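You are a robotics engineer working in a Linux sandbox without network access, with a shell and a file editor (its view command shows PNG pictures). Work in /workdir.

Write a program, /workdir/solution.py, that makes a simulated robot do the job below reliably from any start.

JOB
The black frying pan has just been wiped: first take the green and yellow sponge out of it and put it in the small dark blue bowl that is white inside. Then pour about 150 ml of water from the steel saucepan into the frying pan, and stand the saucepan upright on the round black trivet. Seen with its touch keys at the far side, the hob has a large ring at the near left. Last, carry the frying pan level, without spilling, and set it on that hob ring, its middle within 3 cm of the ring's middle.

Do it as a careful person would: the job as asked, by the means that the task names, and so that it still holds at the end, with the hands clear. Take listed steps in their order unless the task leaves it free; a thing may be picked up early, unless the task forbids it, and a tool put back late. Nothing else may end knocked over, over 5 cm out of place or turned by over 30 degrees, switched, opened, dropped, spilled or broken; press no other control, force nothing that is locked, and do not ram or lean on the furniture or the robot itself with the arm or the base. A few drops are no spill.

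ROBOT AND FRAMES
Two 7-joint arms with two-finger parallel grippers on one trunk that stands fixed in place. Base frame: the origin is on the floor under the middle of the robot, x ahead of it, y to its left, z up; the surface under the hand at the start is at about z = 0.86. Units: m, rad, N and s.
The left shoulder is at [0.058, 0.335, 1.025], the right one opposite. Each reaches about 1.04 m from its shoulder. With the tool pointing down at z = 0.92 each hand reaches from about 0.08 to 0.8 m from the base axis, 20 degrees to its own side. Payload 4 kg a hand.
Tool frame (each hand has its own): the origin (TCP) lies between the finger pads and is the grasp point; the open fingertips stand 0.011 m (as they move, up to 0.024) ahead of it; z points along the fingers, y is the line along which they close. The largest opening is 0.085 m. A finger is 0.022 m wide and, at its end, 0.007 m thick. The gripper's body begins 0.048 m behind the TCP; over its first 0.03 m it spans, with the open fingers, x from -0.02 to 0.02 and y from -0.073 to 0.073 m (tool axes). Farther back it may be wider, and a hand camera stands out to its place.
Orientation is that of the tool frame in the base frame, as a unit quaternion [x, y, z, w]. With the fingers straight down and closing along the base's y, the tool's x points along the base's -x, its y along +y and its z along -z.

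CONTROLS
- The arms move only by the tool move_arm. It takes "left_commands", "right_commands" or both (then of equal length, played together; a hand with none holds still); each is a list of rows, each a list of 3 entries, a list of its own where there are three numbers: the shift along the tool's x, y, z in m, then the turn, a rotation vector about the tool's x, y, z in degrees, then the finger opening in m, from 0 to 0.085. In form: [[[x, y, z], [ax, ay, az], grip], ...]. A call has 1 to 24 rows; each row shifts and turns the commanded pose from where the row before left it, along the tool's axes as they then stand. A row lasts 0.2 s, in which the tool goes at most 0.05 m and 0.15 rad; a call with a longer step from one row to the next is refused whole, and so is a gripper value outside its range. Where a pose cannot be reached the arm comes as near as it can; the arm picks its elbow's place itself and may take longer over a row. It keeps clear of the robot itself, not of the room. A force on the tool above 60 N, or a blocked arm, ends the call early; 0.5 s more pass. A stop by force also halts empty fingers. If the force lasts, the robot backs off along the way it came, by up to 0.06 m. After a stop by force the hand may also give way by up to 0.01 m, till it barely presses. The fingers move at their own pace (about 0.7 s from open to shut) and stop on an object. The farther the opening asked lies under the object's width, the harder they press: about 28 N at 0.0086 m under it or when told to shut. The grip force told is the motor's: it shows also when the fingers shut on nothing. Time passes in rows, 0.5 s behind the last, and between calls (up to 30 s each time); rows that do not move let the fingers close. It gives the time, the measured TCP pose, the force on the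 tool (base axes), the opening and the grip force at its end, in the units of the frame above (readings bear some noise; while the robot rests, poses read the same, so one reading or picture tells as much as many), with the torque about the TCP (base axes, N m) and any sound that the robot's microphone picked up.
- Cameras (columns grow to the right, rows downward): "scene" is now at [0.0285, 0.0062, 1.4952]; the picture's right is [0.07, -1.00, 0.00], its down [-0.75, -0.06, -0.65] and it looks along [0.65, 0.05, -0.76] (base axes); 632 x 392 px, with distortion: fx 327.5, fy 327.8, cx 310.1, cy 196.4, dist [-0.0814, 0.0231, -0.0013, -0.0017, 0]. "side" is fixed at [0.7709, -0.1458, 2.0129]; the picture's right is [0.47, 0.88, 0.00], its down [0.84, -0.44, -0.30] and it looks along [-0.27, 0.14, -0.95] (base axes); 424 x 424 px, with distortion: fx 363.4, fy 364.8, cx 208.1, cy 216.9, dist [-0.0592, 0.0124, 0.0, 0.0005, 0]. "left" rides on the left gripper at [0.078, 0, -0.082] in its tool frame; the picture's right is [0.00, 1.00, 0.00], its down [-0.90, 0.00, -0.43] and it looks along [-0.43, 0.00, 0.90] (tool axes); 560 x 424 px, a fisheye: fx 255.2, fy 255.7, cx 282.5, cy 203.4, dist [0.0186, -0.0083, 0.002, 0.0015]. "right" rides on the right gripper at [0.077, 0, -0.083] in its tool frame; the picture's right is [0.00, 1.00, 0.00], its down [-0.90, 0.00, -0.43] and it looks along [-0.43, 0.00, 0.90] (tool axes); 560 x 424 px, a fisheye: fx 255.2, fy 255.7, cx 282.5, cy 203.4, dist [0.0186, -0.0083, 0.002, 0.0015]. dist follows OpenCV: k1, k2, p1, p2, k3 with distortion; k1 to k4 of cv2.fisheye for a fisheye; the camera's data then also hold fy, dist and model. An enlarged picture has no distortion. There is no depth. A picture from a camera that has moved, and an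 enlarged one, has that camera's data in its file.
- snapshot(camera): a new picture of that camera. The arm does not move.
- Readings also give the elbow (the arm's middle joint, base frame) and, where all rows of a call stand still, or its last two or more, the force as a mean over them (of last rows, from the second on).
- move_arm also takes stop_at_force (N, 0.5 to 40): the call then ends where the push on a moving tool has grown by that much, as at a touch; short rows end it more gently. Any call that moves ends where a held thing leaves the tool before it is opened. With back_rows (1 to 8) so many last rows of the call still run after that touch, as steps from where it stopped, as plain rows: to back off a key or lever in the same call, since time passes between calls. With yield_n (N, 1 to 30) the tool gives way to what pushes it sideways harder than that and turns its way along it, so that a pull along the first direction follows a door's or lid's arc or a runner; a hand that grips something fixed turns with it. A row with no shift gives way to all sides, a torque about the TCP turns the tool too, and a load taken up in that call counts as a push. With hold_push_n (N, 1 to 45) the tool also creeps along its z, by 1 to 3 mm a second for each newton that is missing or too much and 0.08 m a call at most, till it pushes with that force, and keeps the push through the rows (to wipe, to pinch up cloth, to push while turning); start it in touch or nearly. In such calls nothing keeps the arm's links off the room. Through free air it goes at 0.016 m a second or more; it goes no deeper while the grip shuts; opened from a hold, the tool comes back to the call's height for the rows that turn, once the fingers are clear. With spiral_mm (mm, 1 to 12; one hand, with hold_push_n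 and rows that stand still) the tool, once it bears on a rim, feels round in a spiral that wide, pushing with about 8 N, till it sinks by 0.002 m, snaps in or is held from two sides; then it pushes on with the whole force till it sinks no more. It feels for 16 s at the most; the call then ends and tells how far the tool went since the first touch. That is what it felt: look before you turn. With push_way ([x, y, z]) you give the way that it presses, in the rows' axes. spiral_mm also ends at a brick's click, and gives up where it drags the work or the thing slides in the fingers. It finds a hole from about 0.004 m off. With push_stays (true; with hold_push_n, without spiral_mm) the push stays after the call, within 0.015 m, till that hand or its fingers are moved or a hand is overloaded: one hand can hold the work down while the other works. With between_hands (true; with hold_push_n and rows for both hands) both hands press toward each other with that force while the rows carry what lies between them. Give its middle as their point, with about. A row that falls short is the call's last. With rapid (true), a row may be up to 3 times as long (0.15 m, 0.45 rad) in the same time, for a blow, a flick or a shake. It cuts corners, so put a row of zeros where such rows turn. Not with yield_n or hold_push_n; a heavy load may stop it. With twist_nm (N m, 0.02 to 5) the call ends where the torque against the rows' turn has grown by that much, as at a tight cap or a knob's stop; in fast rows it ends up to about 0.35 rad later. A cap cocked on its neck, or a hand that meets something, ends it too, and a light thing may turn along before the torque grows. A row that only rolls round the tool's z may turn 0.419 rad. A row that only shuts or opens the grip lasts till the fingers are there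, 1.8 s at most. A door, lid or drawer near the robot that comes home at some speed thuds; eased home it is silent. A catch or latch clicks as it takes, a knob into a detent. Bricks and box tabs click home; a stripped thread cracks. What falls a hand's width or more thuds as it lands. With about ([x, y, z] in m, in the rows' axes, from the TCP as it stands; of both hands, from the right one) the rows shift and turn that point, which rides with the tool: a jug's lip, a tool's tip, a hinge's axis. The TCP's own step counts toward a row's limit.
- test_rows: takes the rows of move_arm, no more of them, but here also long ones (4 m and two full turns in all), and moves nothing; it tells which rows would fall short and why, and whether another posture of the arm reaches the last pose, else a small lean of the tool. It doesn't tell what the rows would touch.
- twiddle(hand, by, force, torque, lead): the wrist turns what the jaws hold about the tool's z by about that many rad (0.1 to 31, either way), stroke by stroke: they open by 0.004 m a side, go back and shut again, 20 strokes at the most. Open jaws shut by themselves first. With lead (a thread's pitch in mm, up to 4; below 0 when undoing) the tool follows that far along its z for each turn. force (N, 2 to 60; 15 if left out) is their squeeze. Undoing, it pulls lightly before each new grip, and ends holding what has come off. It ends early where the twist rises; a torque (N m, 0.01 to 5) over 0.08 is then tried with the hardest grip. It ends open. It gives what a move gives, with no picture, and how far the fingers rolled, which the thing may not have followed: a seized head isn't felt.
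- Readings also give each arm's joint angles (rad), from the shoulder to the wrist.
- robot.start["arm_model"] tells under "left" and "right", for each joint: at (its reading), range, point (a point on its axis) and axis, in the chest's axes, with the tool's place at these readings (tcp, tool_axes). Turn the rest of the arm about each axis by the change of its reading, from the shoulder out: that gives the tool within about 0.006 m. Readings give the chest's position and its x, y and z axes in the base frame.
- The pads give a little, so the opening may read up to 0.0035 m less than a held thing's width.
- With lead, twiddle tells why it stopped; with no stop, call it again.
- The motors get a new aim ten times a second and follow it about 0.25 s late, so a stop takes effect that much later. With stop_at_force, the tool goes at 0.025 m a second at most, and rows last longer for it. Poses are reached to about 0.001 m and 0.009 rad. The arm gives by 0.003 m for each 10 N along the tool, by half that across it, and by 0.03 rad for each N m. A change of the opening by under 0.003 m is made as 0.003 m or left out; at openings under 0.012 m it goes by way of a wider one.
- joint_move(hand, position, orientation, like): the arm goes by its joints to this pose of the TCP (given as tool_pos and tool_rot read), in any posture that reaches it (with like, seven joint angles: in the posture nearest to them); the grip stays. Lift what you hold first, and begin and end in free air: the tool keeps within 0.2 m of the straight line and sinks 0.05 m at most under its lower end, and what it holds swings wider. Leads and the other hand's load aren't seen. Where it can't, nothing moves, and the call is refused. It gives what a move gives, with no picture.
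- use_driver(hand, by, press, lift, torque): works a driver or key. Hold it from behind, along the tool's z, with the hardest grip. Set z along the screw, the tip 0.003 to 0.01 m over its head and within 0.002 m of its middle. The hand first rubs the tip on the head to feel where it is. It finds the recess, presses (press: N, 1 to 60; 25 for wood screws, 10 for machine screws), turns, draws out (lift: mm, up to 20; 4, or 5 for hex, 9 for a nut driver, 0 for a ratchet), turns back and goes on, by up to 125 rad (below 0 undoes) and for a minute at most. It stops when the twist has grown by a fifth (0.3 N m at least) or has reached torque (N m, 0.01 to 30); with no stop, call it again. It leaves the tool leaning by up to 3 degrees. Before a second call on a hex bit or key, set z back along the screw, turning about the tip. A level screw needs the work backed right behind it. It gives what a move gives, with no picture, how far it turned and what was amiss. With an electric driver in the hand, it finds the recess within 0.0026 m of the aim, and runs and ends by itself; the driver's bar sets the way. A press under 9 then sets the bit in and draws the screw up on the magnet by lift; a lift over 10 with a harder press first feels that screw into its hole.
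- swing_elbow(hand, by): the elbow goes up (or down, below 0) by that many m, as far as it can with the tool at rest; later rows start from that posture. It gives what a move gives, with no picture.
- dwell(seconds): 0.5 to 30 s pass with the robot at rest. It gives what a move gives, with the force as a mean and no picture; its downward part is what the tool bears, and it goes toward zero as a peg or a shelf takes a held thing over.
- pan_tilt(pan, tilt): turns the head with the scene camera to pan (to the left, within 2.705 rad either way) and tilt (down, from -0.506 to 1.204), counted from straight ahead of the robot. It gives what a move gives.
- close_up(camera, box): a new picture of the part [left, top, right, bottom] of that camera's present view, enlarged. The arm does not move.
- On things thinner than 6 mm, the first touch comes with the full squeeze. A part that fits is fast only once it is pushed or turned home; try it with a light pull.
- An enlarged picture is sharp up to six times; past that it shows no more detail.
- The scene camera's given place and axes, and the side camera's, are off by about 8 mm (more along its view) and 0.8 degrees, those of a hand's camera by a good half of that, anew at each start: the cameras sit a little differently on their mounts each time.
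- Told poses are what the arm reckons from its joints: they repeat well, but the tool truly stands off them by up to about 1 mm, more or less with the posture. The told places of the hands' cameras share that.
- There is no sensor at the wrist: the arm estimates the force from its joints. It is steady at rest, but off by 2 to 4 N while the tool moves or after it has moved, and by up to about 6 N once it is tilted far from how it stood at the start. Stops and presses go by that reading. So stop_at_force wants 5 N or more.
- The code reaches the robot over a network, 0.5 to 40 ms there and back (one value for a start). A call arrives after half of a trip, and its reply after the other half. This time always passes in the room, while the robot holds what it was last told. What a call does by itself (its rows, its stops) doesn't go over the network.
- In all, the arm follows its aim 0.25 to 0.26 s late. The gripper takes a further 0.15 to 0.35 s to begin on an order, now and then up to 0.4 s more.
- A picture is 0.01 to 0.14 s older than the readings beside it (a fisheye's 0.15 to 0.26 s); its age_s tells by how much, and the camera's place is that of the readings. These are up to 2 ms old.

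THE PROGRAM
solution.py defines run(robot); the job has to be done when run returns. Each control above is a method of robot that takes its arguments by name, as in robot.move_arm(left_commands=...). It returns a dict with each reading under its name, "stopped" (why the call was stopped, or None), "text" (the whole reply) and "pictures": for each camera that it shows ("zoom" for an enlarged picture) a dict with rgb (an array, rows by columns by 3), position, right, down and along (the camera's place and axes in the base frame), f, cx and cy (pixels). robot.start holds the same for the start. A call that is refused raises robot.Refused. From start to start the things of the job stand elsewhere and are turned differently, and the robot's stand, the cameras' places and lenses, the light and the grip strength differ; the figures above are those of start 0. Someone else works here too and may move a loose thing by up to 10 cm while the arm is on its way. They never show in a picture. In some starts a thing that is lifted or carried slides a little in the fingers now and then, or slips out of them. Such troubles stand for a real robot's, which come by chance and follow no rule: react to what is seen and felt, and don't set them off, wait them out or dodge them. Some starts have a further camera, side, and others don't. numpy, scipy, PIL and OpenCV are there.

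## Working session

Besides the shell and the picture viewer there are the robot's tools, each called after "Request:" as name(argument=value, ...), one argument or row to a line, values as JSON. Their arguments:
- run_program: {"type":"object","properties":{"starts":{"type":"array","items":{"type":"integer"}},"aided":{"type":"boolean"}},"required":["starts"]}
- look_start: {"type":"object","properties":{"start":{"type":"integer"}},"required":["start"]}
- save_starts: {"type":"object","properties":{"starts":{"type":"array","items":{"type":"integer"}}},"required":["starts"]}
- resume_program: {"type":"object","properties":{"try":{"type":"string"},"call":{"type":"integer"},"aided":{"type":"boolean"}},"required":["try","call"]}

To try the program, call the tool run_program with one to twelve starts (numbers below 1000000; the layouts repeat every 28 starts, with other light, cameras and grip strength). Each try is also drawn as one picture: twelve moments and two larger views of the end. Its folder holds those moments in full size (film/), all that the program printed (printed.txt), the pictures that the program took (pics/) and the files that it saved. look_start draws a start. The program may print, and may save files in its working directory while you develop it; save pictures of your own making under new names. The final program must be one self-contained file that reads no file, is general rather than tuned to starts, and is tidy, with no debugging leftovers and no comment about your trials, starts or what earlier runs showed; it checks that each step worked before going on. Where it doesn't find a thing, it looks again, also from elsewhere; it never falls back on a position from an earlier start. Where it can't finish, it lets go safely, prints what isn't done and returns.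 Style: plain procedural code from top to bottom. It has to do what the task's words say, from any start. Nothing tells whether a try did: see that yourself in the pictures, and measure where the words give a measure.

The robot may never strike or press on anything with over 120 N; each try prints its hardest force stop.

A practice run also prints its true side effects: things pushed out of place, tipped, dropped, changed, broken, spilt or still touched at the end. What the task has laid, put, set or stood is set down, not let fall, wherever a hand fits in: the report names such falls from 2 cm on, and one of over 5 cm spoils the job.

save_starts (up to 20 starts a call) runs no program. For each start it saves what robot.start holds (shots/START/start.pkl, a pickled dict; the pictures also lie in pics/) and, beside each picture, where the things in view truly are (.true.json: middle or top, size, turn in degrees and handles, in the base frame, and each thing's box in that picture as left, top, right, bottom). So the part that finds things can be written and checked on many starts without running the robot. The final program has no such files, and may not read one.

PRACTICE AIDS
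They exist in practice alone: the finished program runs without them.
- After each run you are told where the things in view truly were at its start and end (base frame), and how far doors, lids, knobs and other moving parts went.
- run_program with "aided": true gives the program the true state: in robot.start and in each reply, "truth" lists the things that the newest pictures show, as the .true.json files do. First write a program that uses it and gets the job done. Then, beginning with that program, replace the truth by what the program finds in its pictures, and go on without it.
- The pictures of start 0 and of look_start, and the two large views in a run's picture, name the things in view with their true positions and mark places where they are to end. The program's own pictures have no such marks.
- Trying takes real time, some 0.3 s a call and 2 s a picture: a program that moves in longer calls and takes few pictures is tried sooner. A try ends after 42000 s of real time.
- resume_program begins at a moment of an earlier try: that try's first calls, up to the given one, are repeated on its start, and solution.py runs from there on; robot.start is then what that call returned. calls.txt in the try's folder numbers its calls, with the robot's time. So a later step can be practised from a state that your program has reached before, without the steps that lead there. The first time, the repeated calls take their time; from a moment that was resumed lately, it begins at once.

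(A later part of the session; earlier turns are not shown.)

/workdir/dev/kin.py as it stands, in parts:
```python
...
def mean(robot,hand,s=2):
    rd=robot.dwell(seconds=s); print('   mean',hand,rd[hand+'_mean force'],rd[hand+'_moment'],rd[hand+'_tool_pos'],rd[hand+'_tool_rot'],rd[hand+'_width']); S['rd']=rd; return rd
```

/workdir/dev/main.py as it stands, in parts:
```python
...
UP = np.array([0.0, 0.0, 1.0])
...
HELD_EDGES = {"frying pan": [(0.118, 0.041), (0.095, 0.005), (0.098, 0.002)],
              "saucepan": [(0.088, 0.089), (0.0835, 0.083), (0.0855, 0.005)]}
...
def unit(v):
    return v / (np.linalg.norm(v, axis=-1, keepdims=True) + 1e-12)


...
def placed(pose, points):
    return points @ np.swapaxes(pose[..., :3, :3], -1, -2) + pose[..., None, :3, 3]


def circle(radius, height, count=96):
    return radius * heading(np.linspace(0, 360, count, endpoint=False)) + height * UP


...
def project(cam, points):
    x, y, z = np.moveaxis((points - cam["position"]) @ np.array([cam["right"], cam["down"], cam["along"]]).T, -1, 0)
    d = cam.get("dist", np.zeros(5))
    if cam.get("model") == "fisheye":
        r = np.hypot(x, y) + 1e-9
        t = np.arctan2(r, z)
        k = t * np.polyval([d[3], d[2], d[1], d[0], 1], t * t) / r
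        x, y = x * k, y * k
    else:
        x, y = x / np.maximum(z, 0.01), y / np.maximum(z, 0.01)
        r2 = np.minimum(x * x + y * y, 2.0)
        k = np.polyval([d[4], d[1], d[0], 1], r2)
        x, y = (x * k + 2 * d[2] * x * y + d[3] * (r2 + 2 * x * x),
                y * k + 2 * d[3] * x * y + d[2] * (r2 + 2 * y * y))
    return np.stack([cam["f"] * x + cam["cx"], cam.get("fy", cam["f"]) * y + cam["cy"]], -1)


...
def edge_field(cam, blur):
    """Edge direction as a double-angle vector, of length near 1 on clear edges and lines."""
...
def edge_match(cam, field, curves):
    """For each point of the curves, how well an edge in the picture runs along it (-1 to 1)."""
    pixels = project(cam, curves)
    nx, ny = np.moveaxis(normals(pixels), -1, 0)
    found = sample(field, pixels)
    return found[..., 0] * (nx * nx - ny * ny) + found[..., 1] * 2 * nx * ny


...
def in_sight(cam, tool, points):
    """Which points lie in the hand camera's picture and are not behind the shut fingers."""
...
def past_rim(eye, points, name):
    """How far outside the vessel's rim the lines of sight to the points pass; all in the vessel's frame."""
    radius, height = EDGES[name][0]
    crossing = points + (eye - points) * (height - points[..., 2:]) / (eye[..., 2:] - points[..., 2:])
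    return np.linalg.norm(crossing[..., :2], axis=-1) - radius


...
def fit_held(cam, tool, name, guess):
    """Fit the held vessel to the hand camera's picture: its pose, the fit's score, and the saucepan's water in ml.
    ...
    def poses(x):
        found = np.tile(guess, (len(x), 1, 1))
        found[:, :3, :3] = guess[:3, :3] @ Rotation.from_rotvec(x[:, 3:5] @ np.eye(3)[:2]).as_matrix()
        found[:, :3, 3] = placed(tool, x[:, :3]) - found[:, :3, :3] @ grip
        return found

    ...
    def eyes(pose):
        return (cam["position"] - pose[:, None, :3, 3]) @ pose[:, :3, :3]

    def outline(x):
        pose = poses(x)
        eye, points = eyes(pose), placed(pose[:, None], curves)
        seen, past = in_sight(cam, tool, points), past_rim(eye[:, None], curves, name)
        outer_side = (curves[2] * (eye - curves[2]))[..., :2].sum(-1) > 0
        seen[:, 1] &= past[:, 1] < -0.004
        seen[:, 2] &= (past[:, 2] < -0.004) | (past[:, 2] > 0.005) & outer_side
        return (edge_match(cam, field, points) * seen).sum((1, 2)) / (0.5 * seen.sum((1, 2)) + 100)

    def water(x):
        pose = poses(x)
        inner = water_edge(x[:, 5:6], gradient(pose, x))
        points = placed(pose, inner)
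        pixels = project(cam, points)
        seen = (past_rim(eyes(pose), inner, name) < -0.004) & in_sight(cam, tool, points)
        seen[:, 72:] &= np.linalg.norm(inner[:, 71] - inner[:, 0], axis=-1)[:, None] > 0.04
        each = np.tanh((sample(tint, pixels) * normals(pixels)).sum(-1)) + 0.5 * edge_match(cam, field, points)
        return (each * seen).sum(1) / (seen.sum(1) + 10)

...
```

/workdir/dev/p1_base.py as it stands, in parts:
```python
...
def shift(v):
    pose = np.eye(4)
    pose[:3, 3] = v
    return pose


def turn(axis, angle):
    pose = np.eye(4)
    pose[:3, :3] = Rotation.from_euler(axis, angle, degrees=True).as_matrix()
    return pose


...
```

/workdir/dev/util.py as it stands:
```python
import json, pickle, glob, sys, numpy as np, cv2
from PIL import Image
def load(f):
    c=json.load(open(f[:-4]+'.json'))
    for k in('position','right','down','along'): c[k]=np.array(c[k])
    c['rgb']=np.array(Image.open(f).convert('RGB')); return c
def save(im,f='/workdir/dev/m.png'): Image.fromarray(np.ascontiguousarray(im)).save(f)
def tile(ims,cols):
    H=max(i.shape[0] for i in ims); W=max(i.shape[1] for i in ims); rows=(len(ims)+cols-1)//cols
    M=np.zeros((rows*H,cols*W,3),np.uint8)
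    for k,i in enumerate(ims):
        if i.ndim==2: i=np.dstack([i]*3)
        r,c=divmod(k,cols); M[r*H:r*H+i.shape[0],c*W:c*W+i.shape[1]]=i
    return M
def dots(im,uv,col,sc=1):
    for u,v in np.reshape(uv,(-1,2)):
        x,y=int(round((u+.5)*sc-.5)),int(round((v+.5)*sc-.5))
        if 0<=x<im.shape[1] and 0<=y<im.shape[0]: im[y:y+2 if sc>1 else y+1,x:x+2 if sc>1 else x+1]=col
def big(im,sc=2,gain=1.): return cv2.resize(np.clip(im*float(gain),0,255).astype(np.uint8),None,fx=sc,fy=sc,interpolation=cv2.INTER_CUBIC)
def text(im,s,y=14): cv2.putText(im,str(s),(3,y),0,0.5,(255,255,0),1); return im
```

View /workdir/runs/021_start104/film.png

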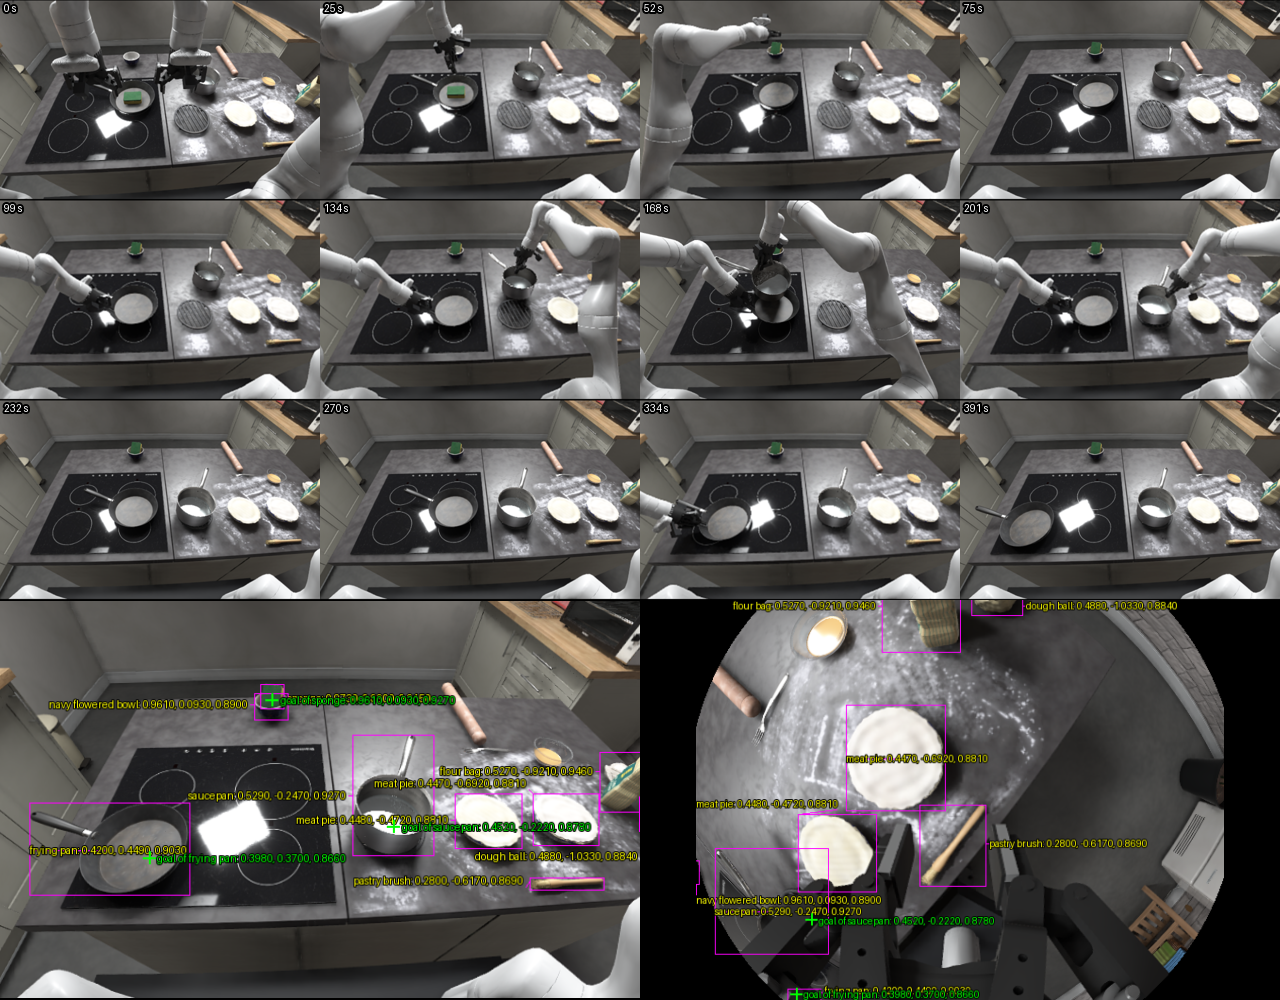

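```bash
cd /workdir; cat > dev/brief.py <<'E'
import sys,re,glob
for d in sorted(glob.glob('runs/%s_*'%sys.argv[1])):
    out=[]
    for l in open(d+'/log.txt'):
        m=re.search(r't (\d+) held (\w+).* score (\S+) sag (\S+) (\S+) z (\S+) tilt (\S+) true (\S+) foot (\S+) w (\S+) fz (\S+) ml (\S+)',l)
        if m: g=m.groups(); out.append('P%s'%g[5] if g[1]=='frying' else 's%s/%s%s'%(g[5],g[11],'@%.0f'%float(g[6]) if float(g[6])>6 else '')+('!'+g[2] if float(g[2])<0.33 else ''))
        elif l.startswith('While'): out.append('['+l.split(':')[1].strip()[:38]+']')
        elif l.startswith('  feel') and 'True' in l: out.append('stop%s'%re.search(r'left (\d+)',l).group(1))
        elif not l.startswith('  '): out.append(l.strip()[:60])
    r=re.findall(r'real (\d+)',open(d+'/log.txt').read())
    print(d[9:],' '.join(out),'real',r[-1:])
E
python3 dev/brief.py 021; grep -h "trivet \[\|bowl \[" runs/021_*/log.txt | awk '{print $2,$3,$4,$5,$6}' | tr -d "[(',)]" | sort | awk '{k=$1" "$2; a[k]=a[k]" "$3"("$4","$5")"} END{for(k in a) print k, a[k]}'
```

```text
start100 P42 P42 s66/441 s67/482 P43 s66/478 s63/439@20 Poured 150 ml. s66/481 s67/468 s66/469 s64/449 stop48 P43 P43 P43 P42 P42 P42 stop29 The job is done. real ['1330']
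start101 P33 P34 P35 s71/421 s71/406 s72/425 s72/394 P35 s73/416 s71/404@21 Poured 150 ml. s79/422 s80/406 s79/425 s80/415 stop56 P34 P34 P34 P34 P34 stop30 The job is done. real ['1234']
start102 P30 P31 s72/327 s73/342 s74/321 s74/354 P32 s75/356 s75/365@20 Poured 150 ml. s76/312 s77/326 s78/312 s77/330 stop50 P32 P31 P32 P32 P31 P31 stop29 The job is done. real ['596']
start103 P44 P45 s77/395 s80/358 s80/388 P49 [the frying pan has slid too far in the] stop36 stop34 s72/363 s73/380 P46 [the frying pan has slid too far in the] stop25 stop34 s75/364 s75/386 P43 s75/361 s77/366@20 Poured 150 ml. s82/340 s81/360 s82/366 stop51 P43 P43 P43 P43 P43 stop30 The job is done. real ['1377']
start104 P39 P42 P43 s61/375 s60/338 s63/341 s64/313 s62/228!0.31 P43 s65/350 s69/328@21 Poured 150 ml. s70/363 s63/218 stop55 [something is under the saucepan.] stop54 stop31 s62/342 s62/350 stop29 P39 P40 P40 P46 [the frying pan has slid too far in the] stop33 P39 P39 P61 [the frying pan has slid too far in the] stop53 P41 P41 stop30 The job is done. real ['1378']
start105 P38 P39 s66/449!0.32 s66/439 s65/432 P39 s66/438 s66/440@20 Poured 150 ml. s66/450 s67/443 s69/448 s67/439 stop48 P42 P41 P42 P41 P40 P41 stop30 The job is done. real ['1324']
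start106 P37 P37 s73/399 s73/386 s74/397 s73/400 P41 s74/407 s75/380@20 Poured 150 ml. s77/388 s76/394 s77/393 s79/402 stop55 P41 P41 P41 P41 P42 P42 stop33 The job is done. real ['1390']
start107 P37 P38 P38 s66/254 s70/272 s75/394 s68/424 P39 s68/405 s68/417@20 Poured 150 ml. s68/408 s68/268 s70/312!0.27 stop52 P39 P39 P39 P38 P39 stop31 The job is done. real ['1022']
start108 P40 P45 [the frying pan has slid too far in the] stop34 P42 P43 s62/231 s65/245 s71/359 s67/370 P43 s64/376 s63/343@20 Poured 150 ml. s66/392 s63/211 s66/176 stop49 P43 P43 P43 P47 [the frying pan has slid too far in the] stop36 P40 P41 stop30 The job is done. real ['1235']
start109 P30 P30 P29 s64/501!0.31 s63/265!0.30 s71/509 s65/467 P27 s63/469 s64/491@20 Poured 150 ml. s66/481 s65/474!0.31 s64/482!0.29 stop48 P29 P29 P28 P28 P28 stop31 The job is done. real ['783']
start32 s70/408 s72/405 s73/417 P29 s73/420 s72/385@20 Poured 150 ml. s82/393 s82/447 s83/421 s81/413 s80/425 stop58 P31 P31 P30 P31 P31 P30 stop28 The job is done. real ['1148']
start56 P59 [the frying pan has slid too far in the] stop47 P40 P42 P42 s69/428 s71/247 s76/413 s73/448 P43 s72/460 s76/456@21 Poured 150 ml. s78/453 s76/277 s81/443 stop68 P43 P43 P42 P43 P44 stop33 The job is done. real ['1337']
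right bowl  0.36(51,9) 0.39(27,4) 0.42(-20,3) 0.51(2,0) 0.68(-8,-1) 0.70(-2,1) 0.70(1,2) 0.72(4,0) 0.74(-1,-2) 0.79(-7,2) 0.83(-3,1) 0.83(1,-1)
scene bowl  0.72(10,-5) 0.74(-5,0) 0.76(4,13) 0.83(2,4) 0.85(24,-5) 0.88(27,-2) 0.90(11,6) 0.90(19,-8) 0.91(-26,-3) 0.92(-16,-12) 0.92(-30,-4) 0.93(-11,9)
left bowl  0.36(35,-5) 0.38(-31,4) 0.39(20,-12) 0.40(25,-7) 0.43(29,5) 0.44(12,-15) 0.45(3,-11) 0.46(25,4) 0.53(2,0) 0.69(5,0) 0.70(3,2) 0.70(4,-1) 0.70(5,5) 0.73(0,-2) 0.77(0,5) 0.78(-1,0) 0.78(-1,3) 0.78(8,-3) 0.79(-6,-1) 0.79(2,-3) 0.80(-3,-2) 0.81(4,6) 0.82(-4,1) 0.83(-2,-1)
scene trivet  0.07(6,-2) 0.08(-18,36) 0.08(-38,36) 0.08(-48,80) 0.09(-43,13) 0.09(-56,28) 0.09(0,13) 0.10(33,-77) 0.10(50,-46) 0.12(-14,-6) 0.12(-2,10) 0.12(-56,28) 0.13(-20,17) 0.16(-17,22) 0.22(108,60) 0.43(-2,-8) 0.46(-6,-10) 0.47(-7,-10) 0.48(3,1) 0.50(6,8) 0.51(5,7) 0.52(-8,0) 0.53(-8,-1) 0.55(-10,10) 0.55(-16,-5) 0.56(-10,10) 0.56(-16,-5) 0.56(7,3) 0.57(-8,11) 0.58(-12,10) 0.58(-7,13) 0.58(6,5) 0.59(-14,11) 0.59(-23,12) 0.59(-23,13) 0.59(-9,14) 0.60(-4,14) 0.60(-8,5)
right trivet  0.37(-1,-5) 0.37(-16,-3) 0.38(4,7) 0.41(-8,-1) 0.46(3,2) 0.50(-1,-1) 0.50(-3,2) 0.50(2,0) 0.52(-4,2) 0.53(-6,1) 0.53(1,-1) 0.54(0,7)
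```

```bash
cd /workdir; cat > dev/t15.py <<'E'
import sys,time,glob; sys.path.insert(0,'/workdir/dev')
from util import *
exec(open('/workdir/dev/main.py').read())
ims=[]
for a in sys.argv[2:]:
  d,ii=a.split(':'); L=pickle.load(open('runs/'+d+'/log.pkl','rb'))
  for i in map(int,ii.split(',')):
    e=L[i]; _,name,tool,guess,first=[c for c in e['calls'] if c[0]=='held'][0]
    pose,score,ml=fit_held(e['cam'],tool,name,guess); sc=float(sys.argv[1])
    im=big(e['cam']['rgb'],sc,1.2)
    for (r,h),col in zip(HELD_EDGES[name],((255,0,0),(0,255,0),(0,200,255))): dots(im,project(e['cam'],placed(pose,circle(r,h,64))),col,sc)
    ims.append(text(im,'%s %d s%.2f ml%.0f'%(d,i,score,ml)))
save(tile(ims,2))
E
grep "held sauce" runs/021_start109/log.txt runs/021_start107/log.txt | cut -c1-140; python3 dev/t15.py 1.4 021_start109:19,20 021_start107:19,13
```

```text
runs/021_start109/log.txt:  #18 t 122 held saucepan score 0.31 sag -1.4 1.1 z 64 tilt 1.8 true 1 foot 0.894 w 0.004 fz -11.4 ml 501 brim 38.
runs/021_start109/log.txt:  #19 t 129 held saucepan score 0.30 sag -2.4 4.4 z 63 tilt 5.0 true 1 foot 0.893 w 0.004 fz -9.9 ml 265 brim 50.8
runs/021_start109/log.txt:  #20 t 137 held saucepan score 0.37 sag -2.3 3.5 z 71 tilt 1.9 true 3 foot 0.884 w 0.004 fz -12.7 ml 509 brim 38.
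runs/021_start109/log.txt:  #21 t 144 held saucepan score 0.40 sag -1.3 2.4 z 65 tilt 1.5 true 4 foot 0.887 w 0.004 fz -11.2 ml 467 brim 40.
runs/021_start109/log.txt:  #23 t 152 held saucepan score 0.45 sag -1.0 1.7 z 63 tilt 0.7 true 3 foot 0.916 w 0.004 fz -11.2 ml 469 brim 39.
runs/021_start109/log.txt:  #24 t 163 held saucepan score 0.41 sag -1.0 2.0 z 64 tilt 19.8 true 22 foot 0.914 w 0.004 fz -10.9 ml 491 brim 3
runs/021_start109/log.txt:  #27 t 188 held saucepan score 0.37 sag -1.5 1.9 z 66 tilt 0.5 true 2 foot 0.885 w 0.004 fz -10.7 ml 481 brim 39.
runs/021_start109/log.txt:  #28 t 195 held saucepan score 0.31 sag -1.0 1.8 z 65 tilt 0.3 true 2 foot 0.886 w 0.004 fz -11.3 ml 474 brim 39.
runs/021_start109/log.txt:  #29 t 202 held saucepan score 0.29 sag -0.8 1.7 z 64 tilt 0.2 true 2 foot 0.885 w 0.004 fz -10.1 ml 482 brim 39.
runs/021_start107/log.txt:  #18 t 119 held saucepan score 0.39 sag -1.6 2.8 z 66 tilt 3.2 true 0 foot 0.896 w 0.0047 fz -10.1 ml 254 brim 51
runs/021_start107/log.txt:  #19 t 126 held saucepan score 0.35 sag -2.7 3.9 z 70 tilt 4.0 true 2 foot 0.891 w 0.0047 fz -10.8 ml 272 brim 50
runs/021_start107/log.txt:  #20 t 134 held saucepan score 0.40 sag -0.9 2.6 z 75 tilt 2.4 true 4 foot 0.887 w 0.0047 fz -9.9 ml 394 brim 43.
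runs/021_start107/log.txt:  #21 t 141 held saucepan score 0.47 sag -1.6 0.9 z 68 tilt 1.8 true 3 foot 0.894 w 0.0047 fz -9.4 ml 424 brim 41.
runs/021_start107/log.txt:  #23 t 149 held saucepan score 0.51 sag -1.6 0.7 z 68 tilt 0.3 true 2 foot 0.923 w 0.0047 fz -10.7 ml 405 brim 42
runs/021_start107/log.txt:  #24 t 160 held saucepan score 0.49 sag -0.6 0.5 z 68 tilt 20.1 true 21 foot 0.924 w 0.0047 fz -10.1 ml 417 brim 
runs/021_start107/log.txt:  #27 t 185 held saucepan score 0.43 sag -0.2 0.7 z 68 tilt 0.5 true 1 foot 0.893 w 0.0047 fz -11.5 ml 408 brim 42
runs/021_start107/log.txt:  #28 t 193 held saucepan score 0.34 sag -0.5 3.5 z 68 tilt 2.9 true 1 foot 0.893 w 0.0047 fz -8.2 ml 268 brim 50.
runs/021_start107/log.txt:  #29 t 200 held saucepan score 0.27 sag -1.1 3.6 z 70 tilt 0.7 true 3 foot 0.884 w 0.0047 fz -9.9 ml 312 brim 47.
```

View /workdir/dev/m.png

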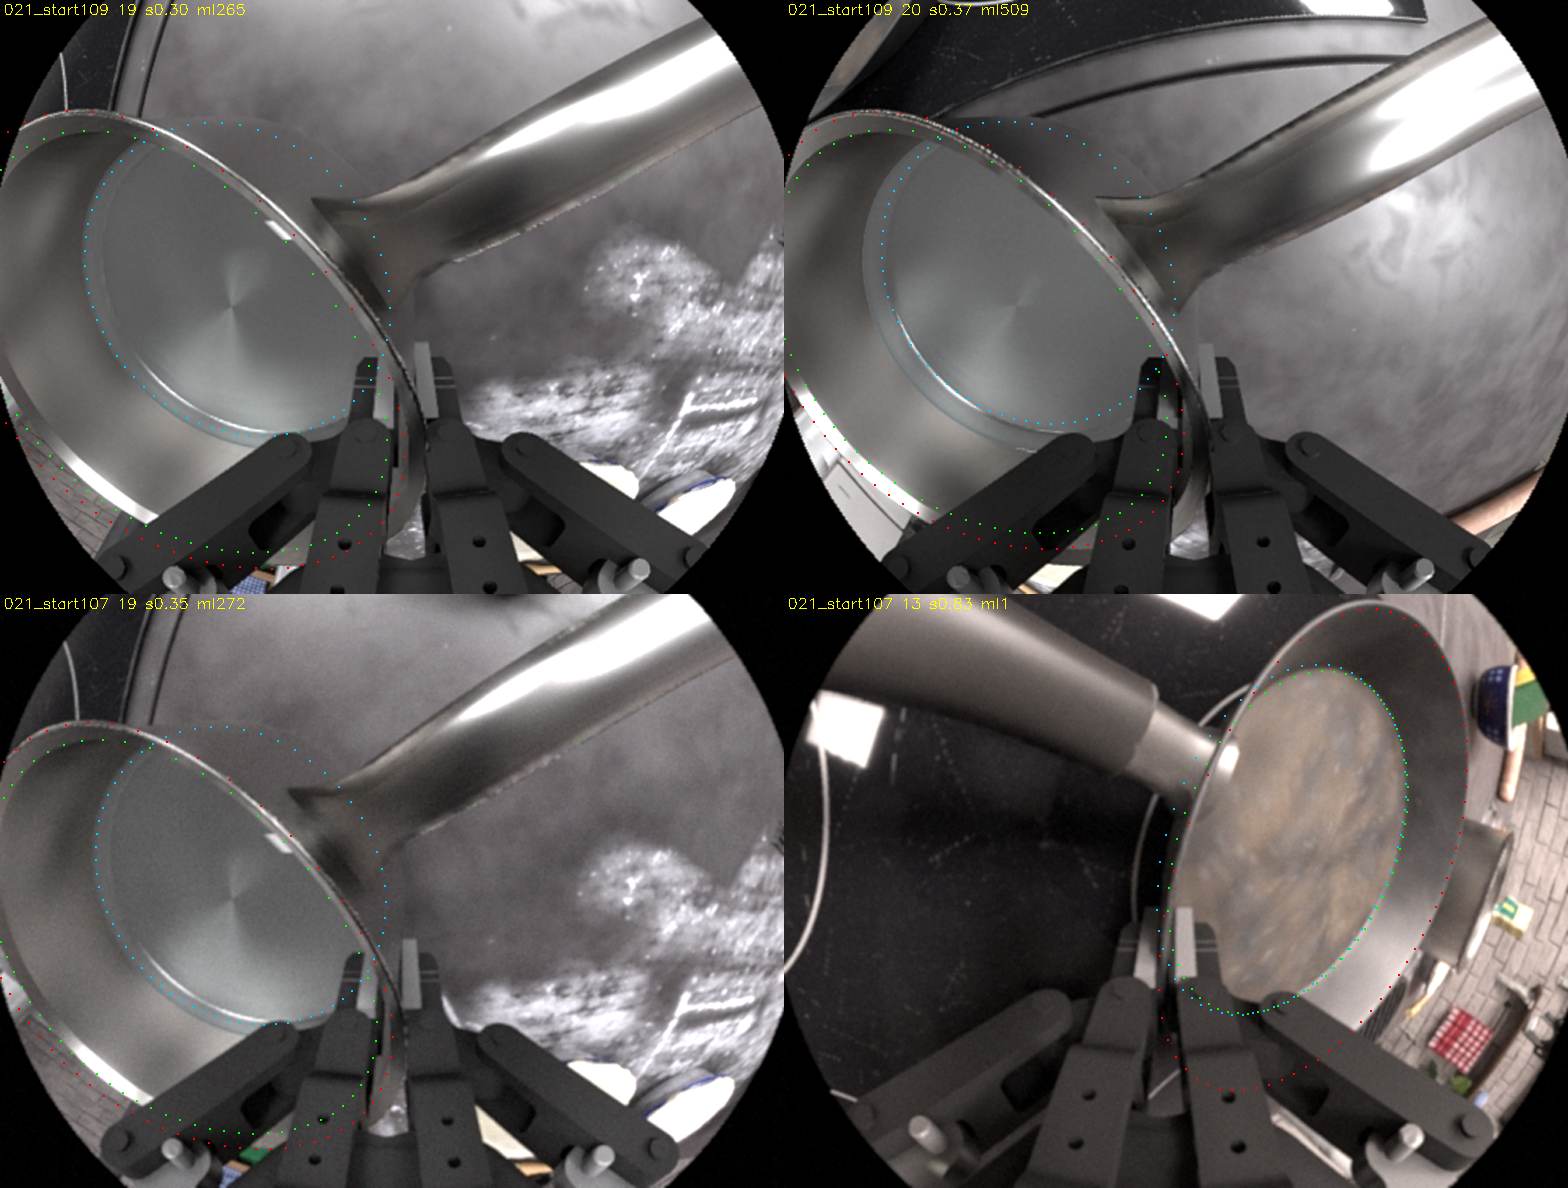

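```bash
cd /workdir; cat > dev/mkheld.py <<'E'
import sys,glob,pickle,numpy as np
J=[]
for d in sorted(sum([glob.glob('runs/%s_*'%r) for r in sys.argv[1:]],[])):
    try: L=pickle.load(open(d+'/log.pkl','rb'))
    except Exception: continue
    for i,e in enumerate(L):
        for c in e['calls']:
            if c[0]=='held' and len(c)==5 and c[1]=='saucepan':
                t=[t for t in e['truth'] or [] if t['name']==c[1]]
                J.append(dict(run=d[5:],i=i,cam=e['cam'],tool=c[2],guess=c[3],first=c[4],t=t[0] if t else None))
pickle.dump(J,open('dev/held.pkl','wb')); print(len(J)); print(J[-1]['t'])
E
python3 dev/mkheld.py 020 021
cat > dev/b1.py <<'E'
import sys,time,glob; sys.path.insert(0,'/workdir/dev')
from util import *
from multiprocessing import Pool
src=open('/workdir/dev/p1_base.py').read()+open(sys.argv[1]).read()+open('/workdir/dev/p4_arm.py').read()
for a in sys.argv[2:]:
    x,y=a.split('=>'); assert x in src,x; src=src.replace(x,y)
exec(src)
J=[j for j in pickle.load(open('dev/held.pkl','rb')) if j['run'][-3:] in('104','107','108','109','100','103','t56','t61','t65','t88','t32','t89')]
def f(k):
    j=J[k]; g=shift([0.0845,0,0.068])
    nominal=j['tool']@np.linalg.inv(j['first'])
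    if j['run'][:3]=='020': nominal=nominal@g@turn('y',-2.8)@np.linalg.inv(g)
    pose,score,ml=fit_held(j['cam'],j['tool'],'saucepan',nominal)
    r=Rotation.from_matrix(np.linalg.solve(nominal,pose)[:3,:3]).as_rotvec(degrees=True)
    return r[0],r[1],1000*np.linalg.solve(pose,j['tool'][:,3])[2],score,ml,np.degrees(np.arccos(pose[2,2])),j['t']['tilt']
cv2.setNumThreads(1)
with Pool() as p: R=np.array(p.map(f,range(len(J))))
runs=np.array([j['run'] for j in J]); dev=[]
for r in sorted(set(runs)):
    A=R[runs==r]; print(r[:3],r[9:],' '.join('%.0f/%.1f/%.0f%s'%(a[2],a[1],a[4],'@%+.1f'%(a[5]-a[6]) if a[5]>10 else '') for a in A))
    if r[:3]=='020': A=A[:4]
    dev+=list(A-np.median(A,0))
dev=np.array(dev); print('rms x %.2f y %.2f ml %.1f  bad %d/%d score %.3f min %.2f'%(*np.sqrt((dev**2).mean(0))[[0,1,4]],(abs(dev[:,4])>70).sum(),len(dev),R[:,3].mean(),R[:,3].min()))
E
time python3 dev/b1.py dev/p3_held.py
```

```text
172
{'name': 'saucepan', 'centre': [0.408, -0.273, 0.946], 'size': [0.344, 0.178, 0.097], 'yaw': -26.0, 'tilt': 6, 'foot_top_z': [0.88, 1.013], 'handles': [[0.505, -0.318, 0.99]]}
020 56 67/0.4/445
020 61 64/0.6/408 65/0.9/407 66/0.8/430@-0.9 66/0.3/409@+0.2 67/0.6/287@-0.0
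020 65 63/3.2/254 63/-0.1/374 64/0.4/418@-0.8 64/0.5/399@-0.1 64/0.3/269@-0.5
020 88 64/1.0/380 64/0.9/371 64/0.9/378@-0.6 64/0.4/366@-0.8 64/0.6/234@-1.2
020 89 66/0.5/496 66/0.7/460 68/1.2/456@-0.8 67/0.7/470@-0.8 68/0.6/328@-1.1
021 100 65/0.7/437 67/1.1/483 66/1.1/482 63/0.6/439@-0.5 66/0.9/489 66/0.9/471 65/0.7/472 64/0.7/454
021 103 77/-0.0/393 80/0.6/363 79/0.7/385 71/0.5/350 73/1.0/378 75/0.2/364 74/0.4/380 75/0.5/362 75/0.7/366@-0.9 80/-0.0/336 81/-0.1/356 81/0.3/366
021 104 61/0.5/368 62/0.9/353 68/0.9/338 67/0.7/304 70/1.0/355 64/0.0/346 68/-1.0/332@-0.8 75/0.6/373 62/-0.2/209 62/0.4/355 63/0.4/352
021 107 64/2.4/254 68/0.4/422 67/0.7/386 66/0.3/421 67/0.4/396 68/0.4/423@-0.5 69/0.6/411 69/0.9/409 66/-0.0/408
021 108 61/2.7/229 63/2.9/241 66/1.2/368 63/1.1/365 63/0.8/358 63/0.9/343@-0.7 64/1.0/401 61/3.3/198 62/0.6/366
021 109 63/1.3/519 65/1.5/482 66/1.3/523 63/1.4/472 63/1.3/473 64/1.5/497@-1.9 63/1.3/472 64/1.0/461 63/1.6/493
021 32 71/0.3/407 72/0.6/403 72/0.9/419 72/0.8/424 72/0.8/386@-0.8 81/-0.4/387 81/-0.2/447 83/0.1/413 81/-0.3/412 79/-0.8/428
021 56 69/1.1/425 72/1.2/436 70/1.0/432 69/0.9/438 69/0.9/441 71/-1.2/388@-0.0 78/0.7/449 73/1.8/320 74/-0.5/440
rms x 0.85 y 0.66 ml 40.9  bad 7/94 score 0.432 min 0.29
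real	0m59.434s
user	1m50.920s
sys	0m0.754s
```

```bash
cd /workdir; python3 - <<'E'
s=open('dev/p3_held.py').read()
a=s.index('    def outline(x):'); b=s.index('    def water(x):')
s=s[:a]+'''    def outline(x):
        pose = poses(x)
        eye = eyes(pose)[:, None]
        points = placed(pose[:, None], curves + TUBE[:, None, None] * unit(np.cross(np.cross(UP, curves), curves - eye)))
        seen, past = in_sight(cam, tool, points), past_rim(eye, curves, name)
        outer_side = (curves[3] * (eye[:, 0] - curves[3]))[..., :2].sum(-1) > 0
        seen[:, 2] &= past[:, 2] < -0.004
        seen[:, 3] &= (past[:, 3] > 0.005) & outer_side
        seen = seen * WEIGHT[:, None]
        return (edge_match(cam, field, points) * seen).sum((1, 2)) / (0.5 * seen.sum((1, 2)) + 100)

'''+s[b:]
s='''HELD_EDGES["saucepan"]=[(0.086,0.086),(0.086,0.086),(0.0855,0.005),(0.0855,0.005)]
TUBE=np.array([0.003,-0.003,0,0]); WEIGHT=np.array([1,1,1.0,1])
'''+s
open('dev/q4.py','w').write(s)
E
cat > dev/b2.py <<'E'
import sys,time,glob; sys.path.insert(0,'/workdir/dev')
from util import *
exec(open('/workdir/dev/main.py').read())
J=[j for j in pickle.load(open('dev/held.pkl','rb')) if j['t'] and 18<j['t']['tilt']<33]
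P=[fit_held(j['cam'],j['tool'],'saucepan',j['guess'])[0] for j in J]
pickle.dump((J,P),open('dev/good.pkl','wb'))
# unwrapped strips across the rim: rows = offset along the silhouette normal, columns = azimuth
offs=np.arange(-0.009,0.009,0.00015); acc=0; ims=[]
for r,h in ((0.086,0.086),(0.0855,0.005)):
  acc=0;n=0
  for j,p in zip(J,P):
    eye=np.linalg.solve(p,np.r_[j['cam']['position'],1])[:3]; c=circle(r,h,720)
    ac=unit(np.cross(np.cross(UP,c),c-eye)); pts=placed(p,c+offs[:,None,None]*ac)
    m=edge_match(j['cam'],edge_field(j['cam'],0.8),pts)*in_sight(j['cam'],j['tool'],pts)
    acc=acc+(m if eye[1]>0 else m[:,::-1]); n+=1
  im=cv2.resize((np.clip(acc/n,0,1)*255).astype(np.uint8),None,fx=2,fy=3); im=np.dstack([im]*3)
  for k in range(0,360,60): im[k,::6]=(255,0,0)
  ims.append(im)
save(tile(ims,1))
E
python3 dev/b2.py; time python3 dev/b1.py dev/q4.py
```

```text
020 56 70/0.7/428
020 61 65/0.2/374 63/-0.2/366 65/0.3/429@-0.4 66/0.5/406@-0.0 65/-0.1/290@+0.7
020 65 64/0.1/371 66/0.8/422 65/0.5/417@-1.0 65/0.8/398@-0.5 66/0.9/268@-1.0
020 88 64/0.7/342 64/0.6/349 63/0.4/382@-0.0 63/-0.2/370@-0.2 63/-0.1/239@-0.5
020 89 70/0.9/474 68/1.3/485 68/1.3/456@-0.9 68/0.9/469@-1.0 69/0.8/329@-1.3
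021 100 68/1.9/482 66/0.7/449 65/0.2/443 65/1.0/453@-0.9 68/1.9/522 67/1.7/501 67/1.7/503 67/1.9/495
021 103 78/-0.5/386 78/0.9/408 77/-0.4/364 72/0.5/369 72/0.6/377 75/-0.0/362 75/0.2/383 75/0.3/364 75/0.3/371@-0.5 80/-0.3/334 80/-0.5/351 81/0.2/363
021 104 64/1.2/399 63/1.3/378 67/0.9/350 68/0.3/307 71/0.9/353 66/0.6/371 71/-0.3/355@-1.5 73/-0.1/311 64/0.3/236 61/-0.1/333 62/-0.1/341
021 107 66/2.1/238 68/-0.1/414 68/1.2/410 69/1.2/456 70/1.1/439 68/1.0/418@-1.1 69/1.2/434 66/1.4/315 67/0.6/451
021 108 61/2.0/207 62/2.0/253 66/1.7/409 62/0.4/347 65/1.8/399 65/1.4/346@-1.2 65/1.5/414 67/1.8/412 65/1.5/413
021 109 65/1.1/485 65/1.0/474 64/0.4/504 65/1.9/498 65/1.9/496 62/0.7/485@-1.1 63/0.3/458 65/1.6/505 64/0.8/461
021 32 71/-0.4/392 73/0.3/385 71/0.0/400 70/0.0/399 71/0.1/393@-0.1 82/0.4/411 82/0.1/462 84/0.7/433 83/0.6/431 82/0.3/434
021 56 69/0.6/424 71/0.9/414 68/0.2/403 67/0.2/414 67/-0.0/419 73/-1.3/389@-0.0 77/0.5/438 72/1.4/301 73/-0.9/427
rms x 0.82 y 0.52 ml 42.6  bad 6/94 score 0.395 min 0.24
real	1m35.127s
user	2m43.637s
sys	0m14.107s
```

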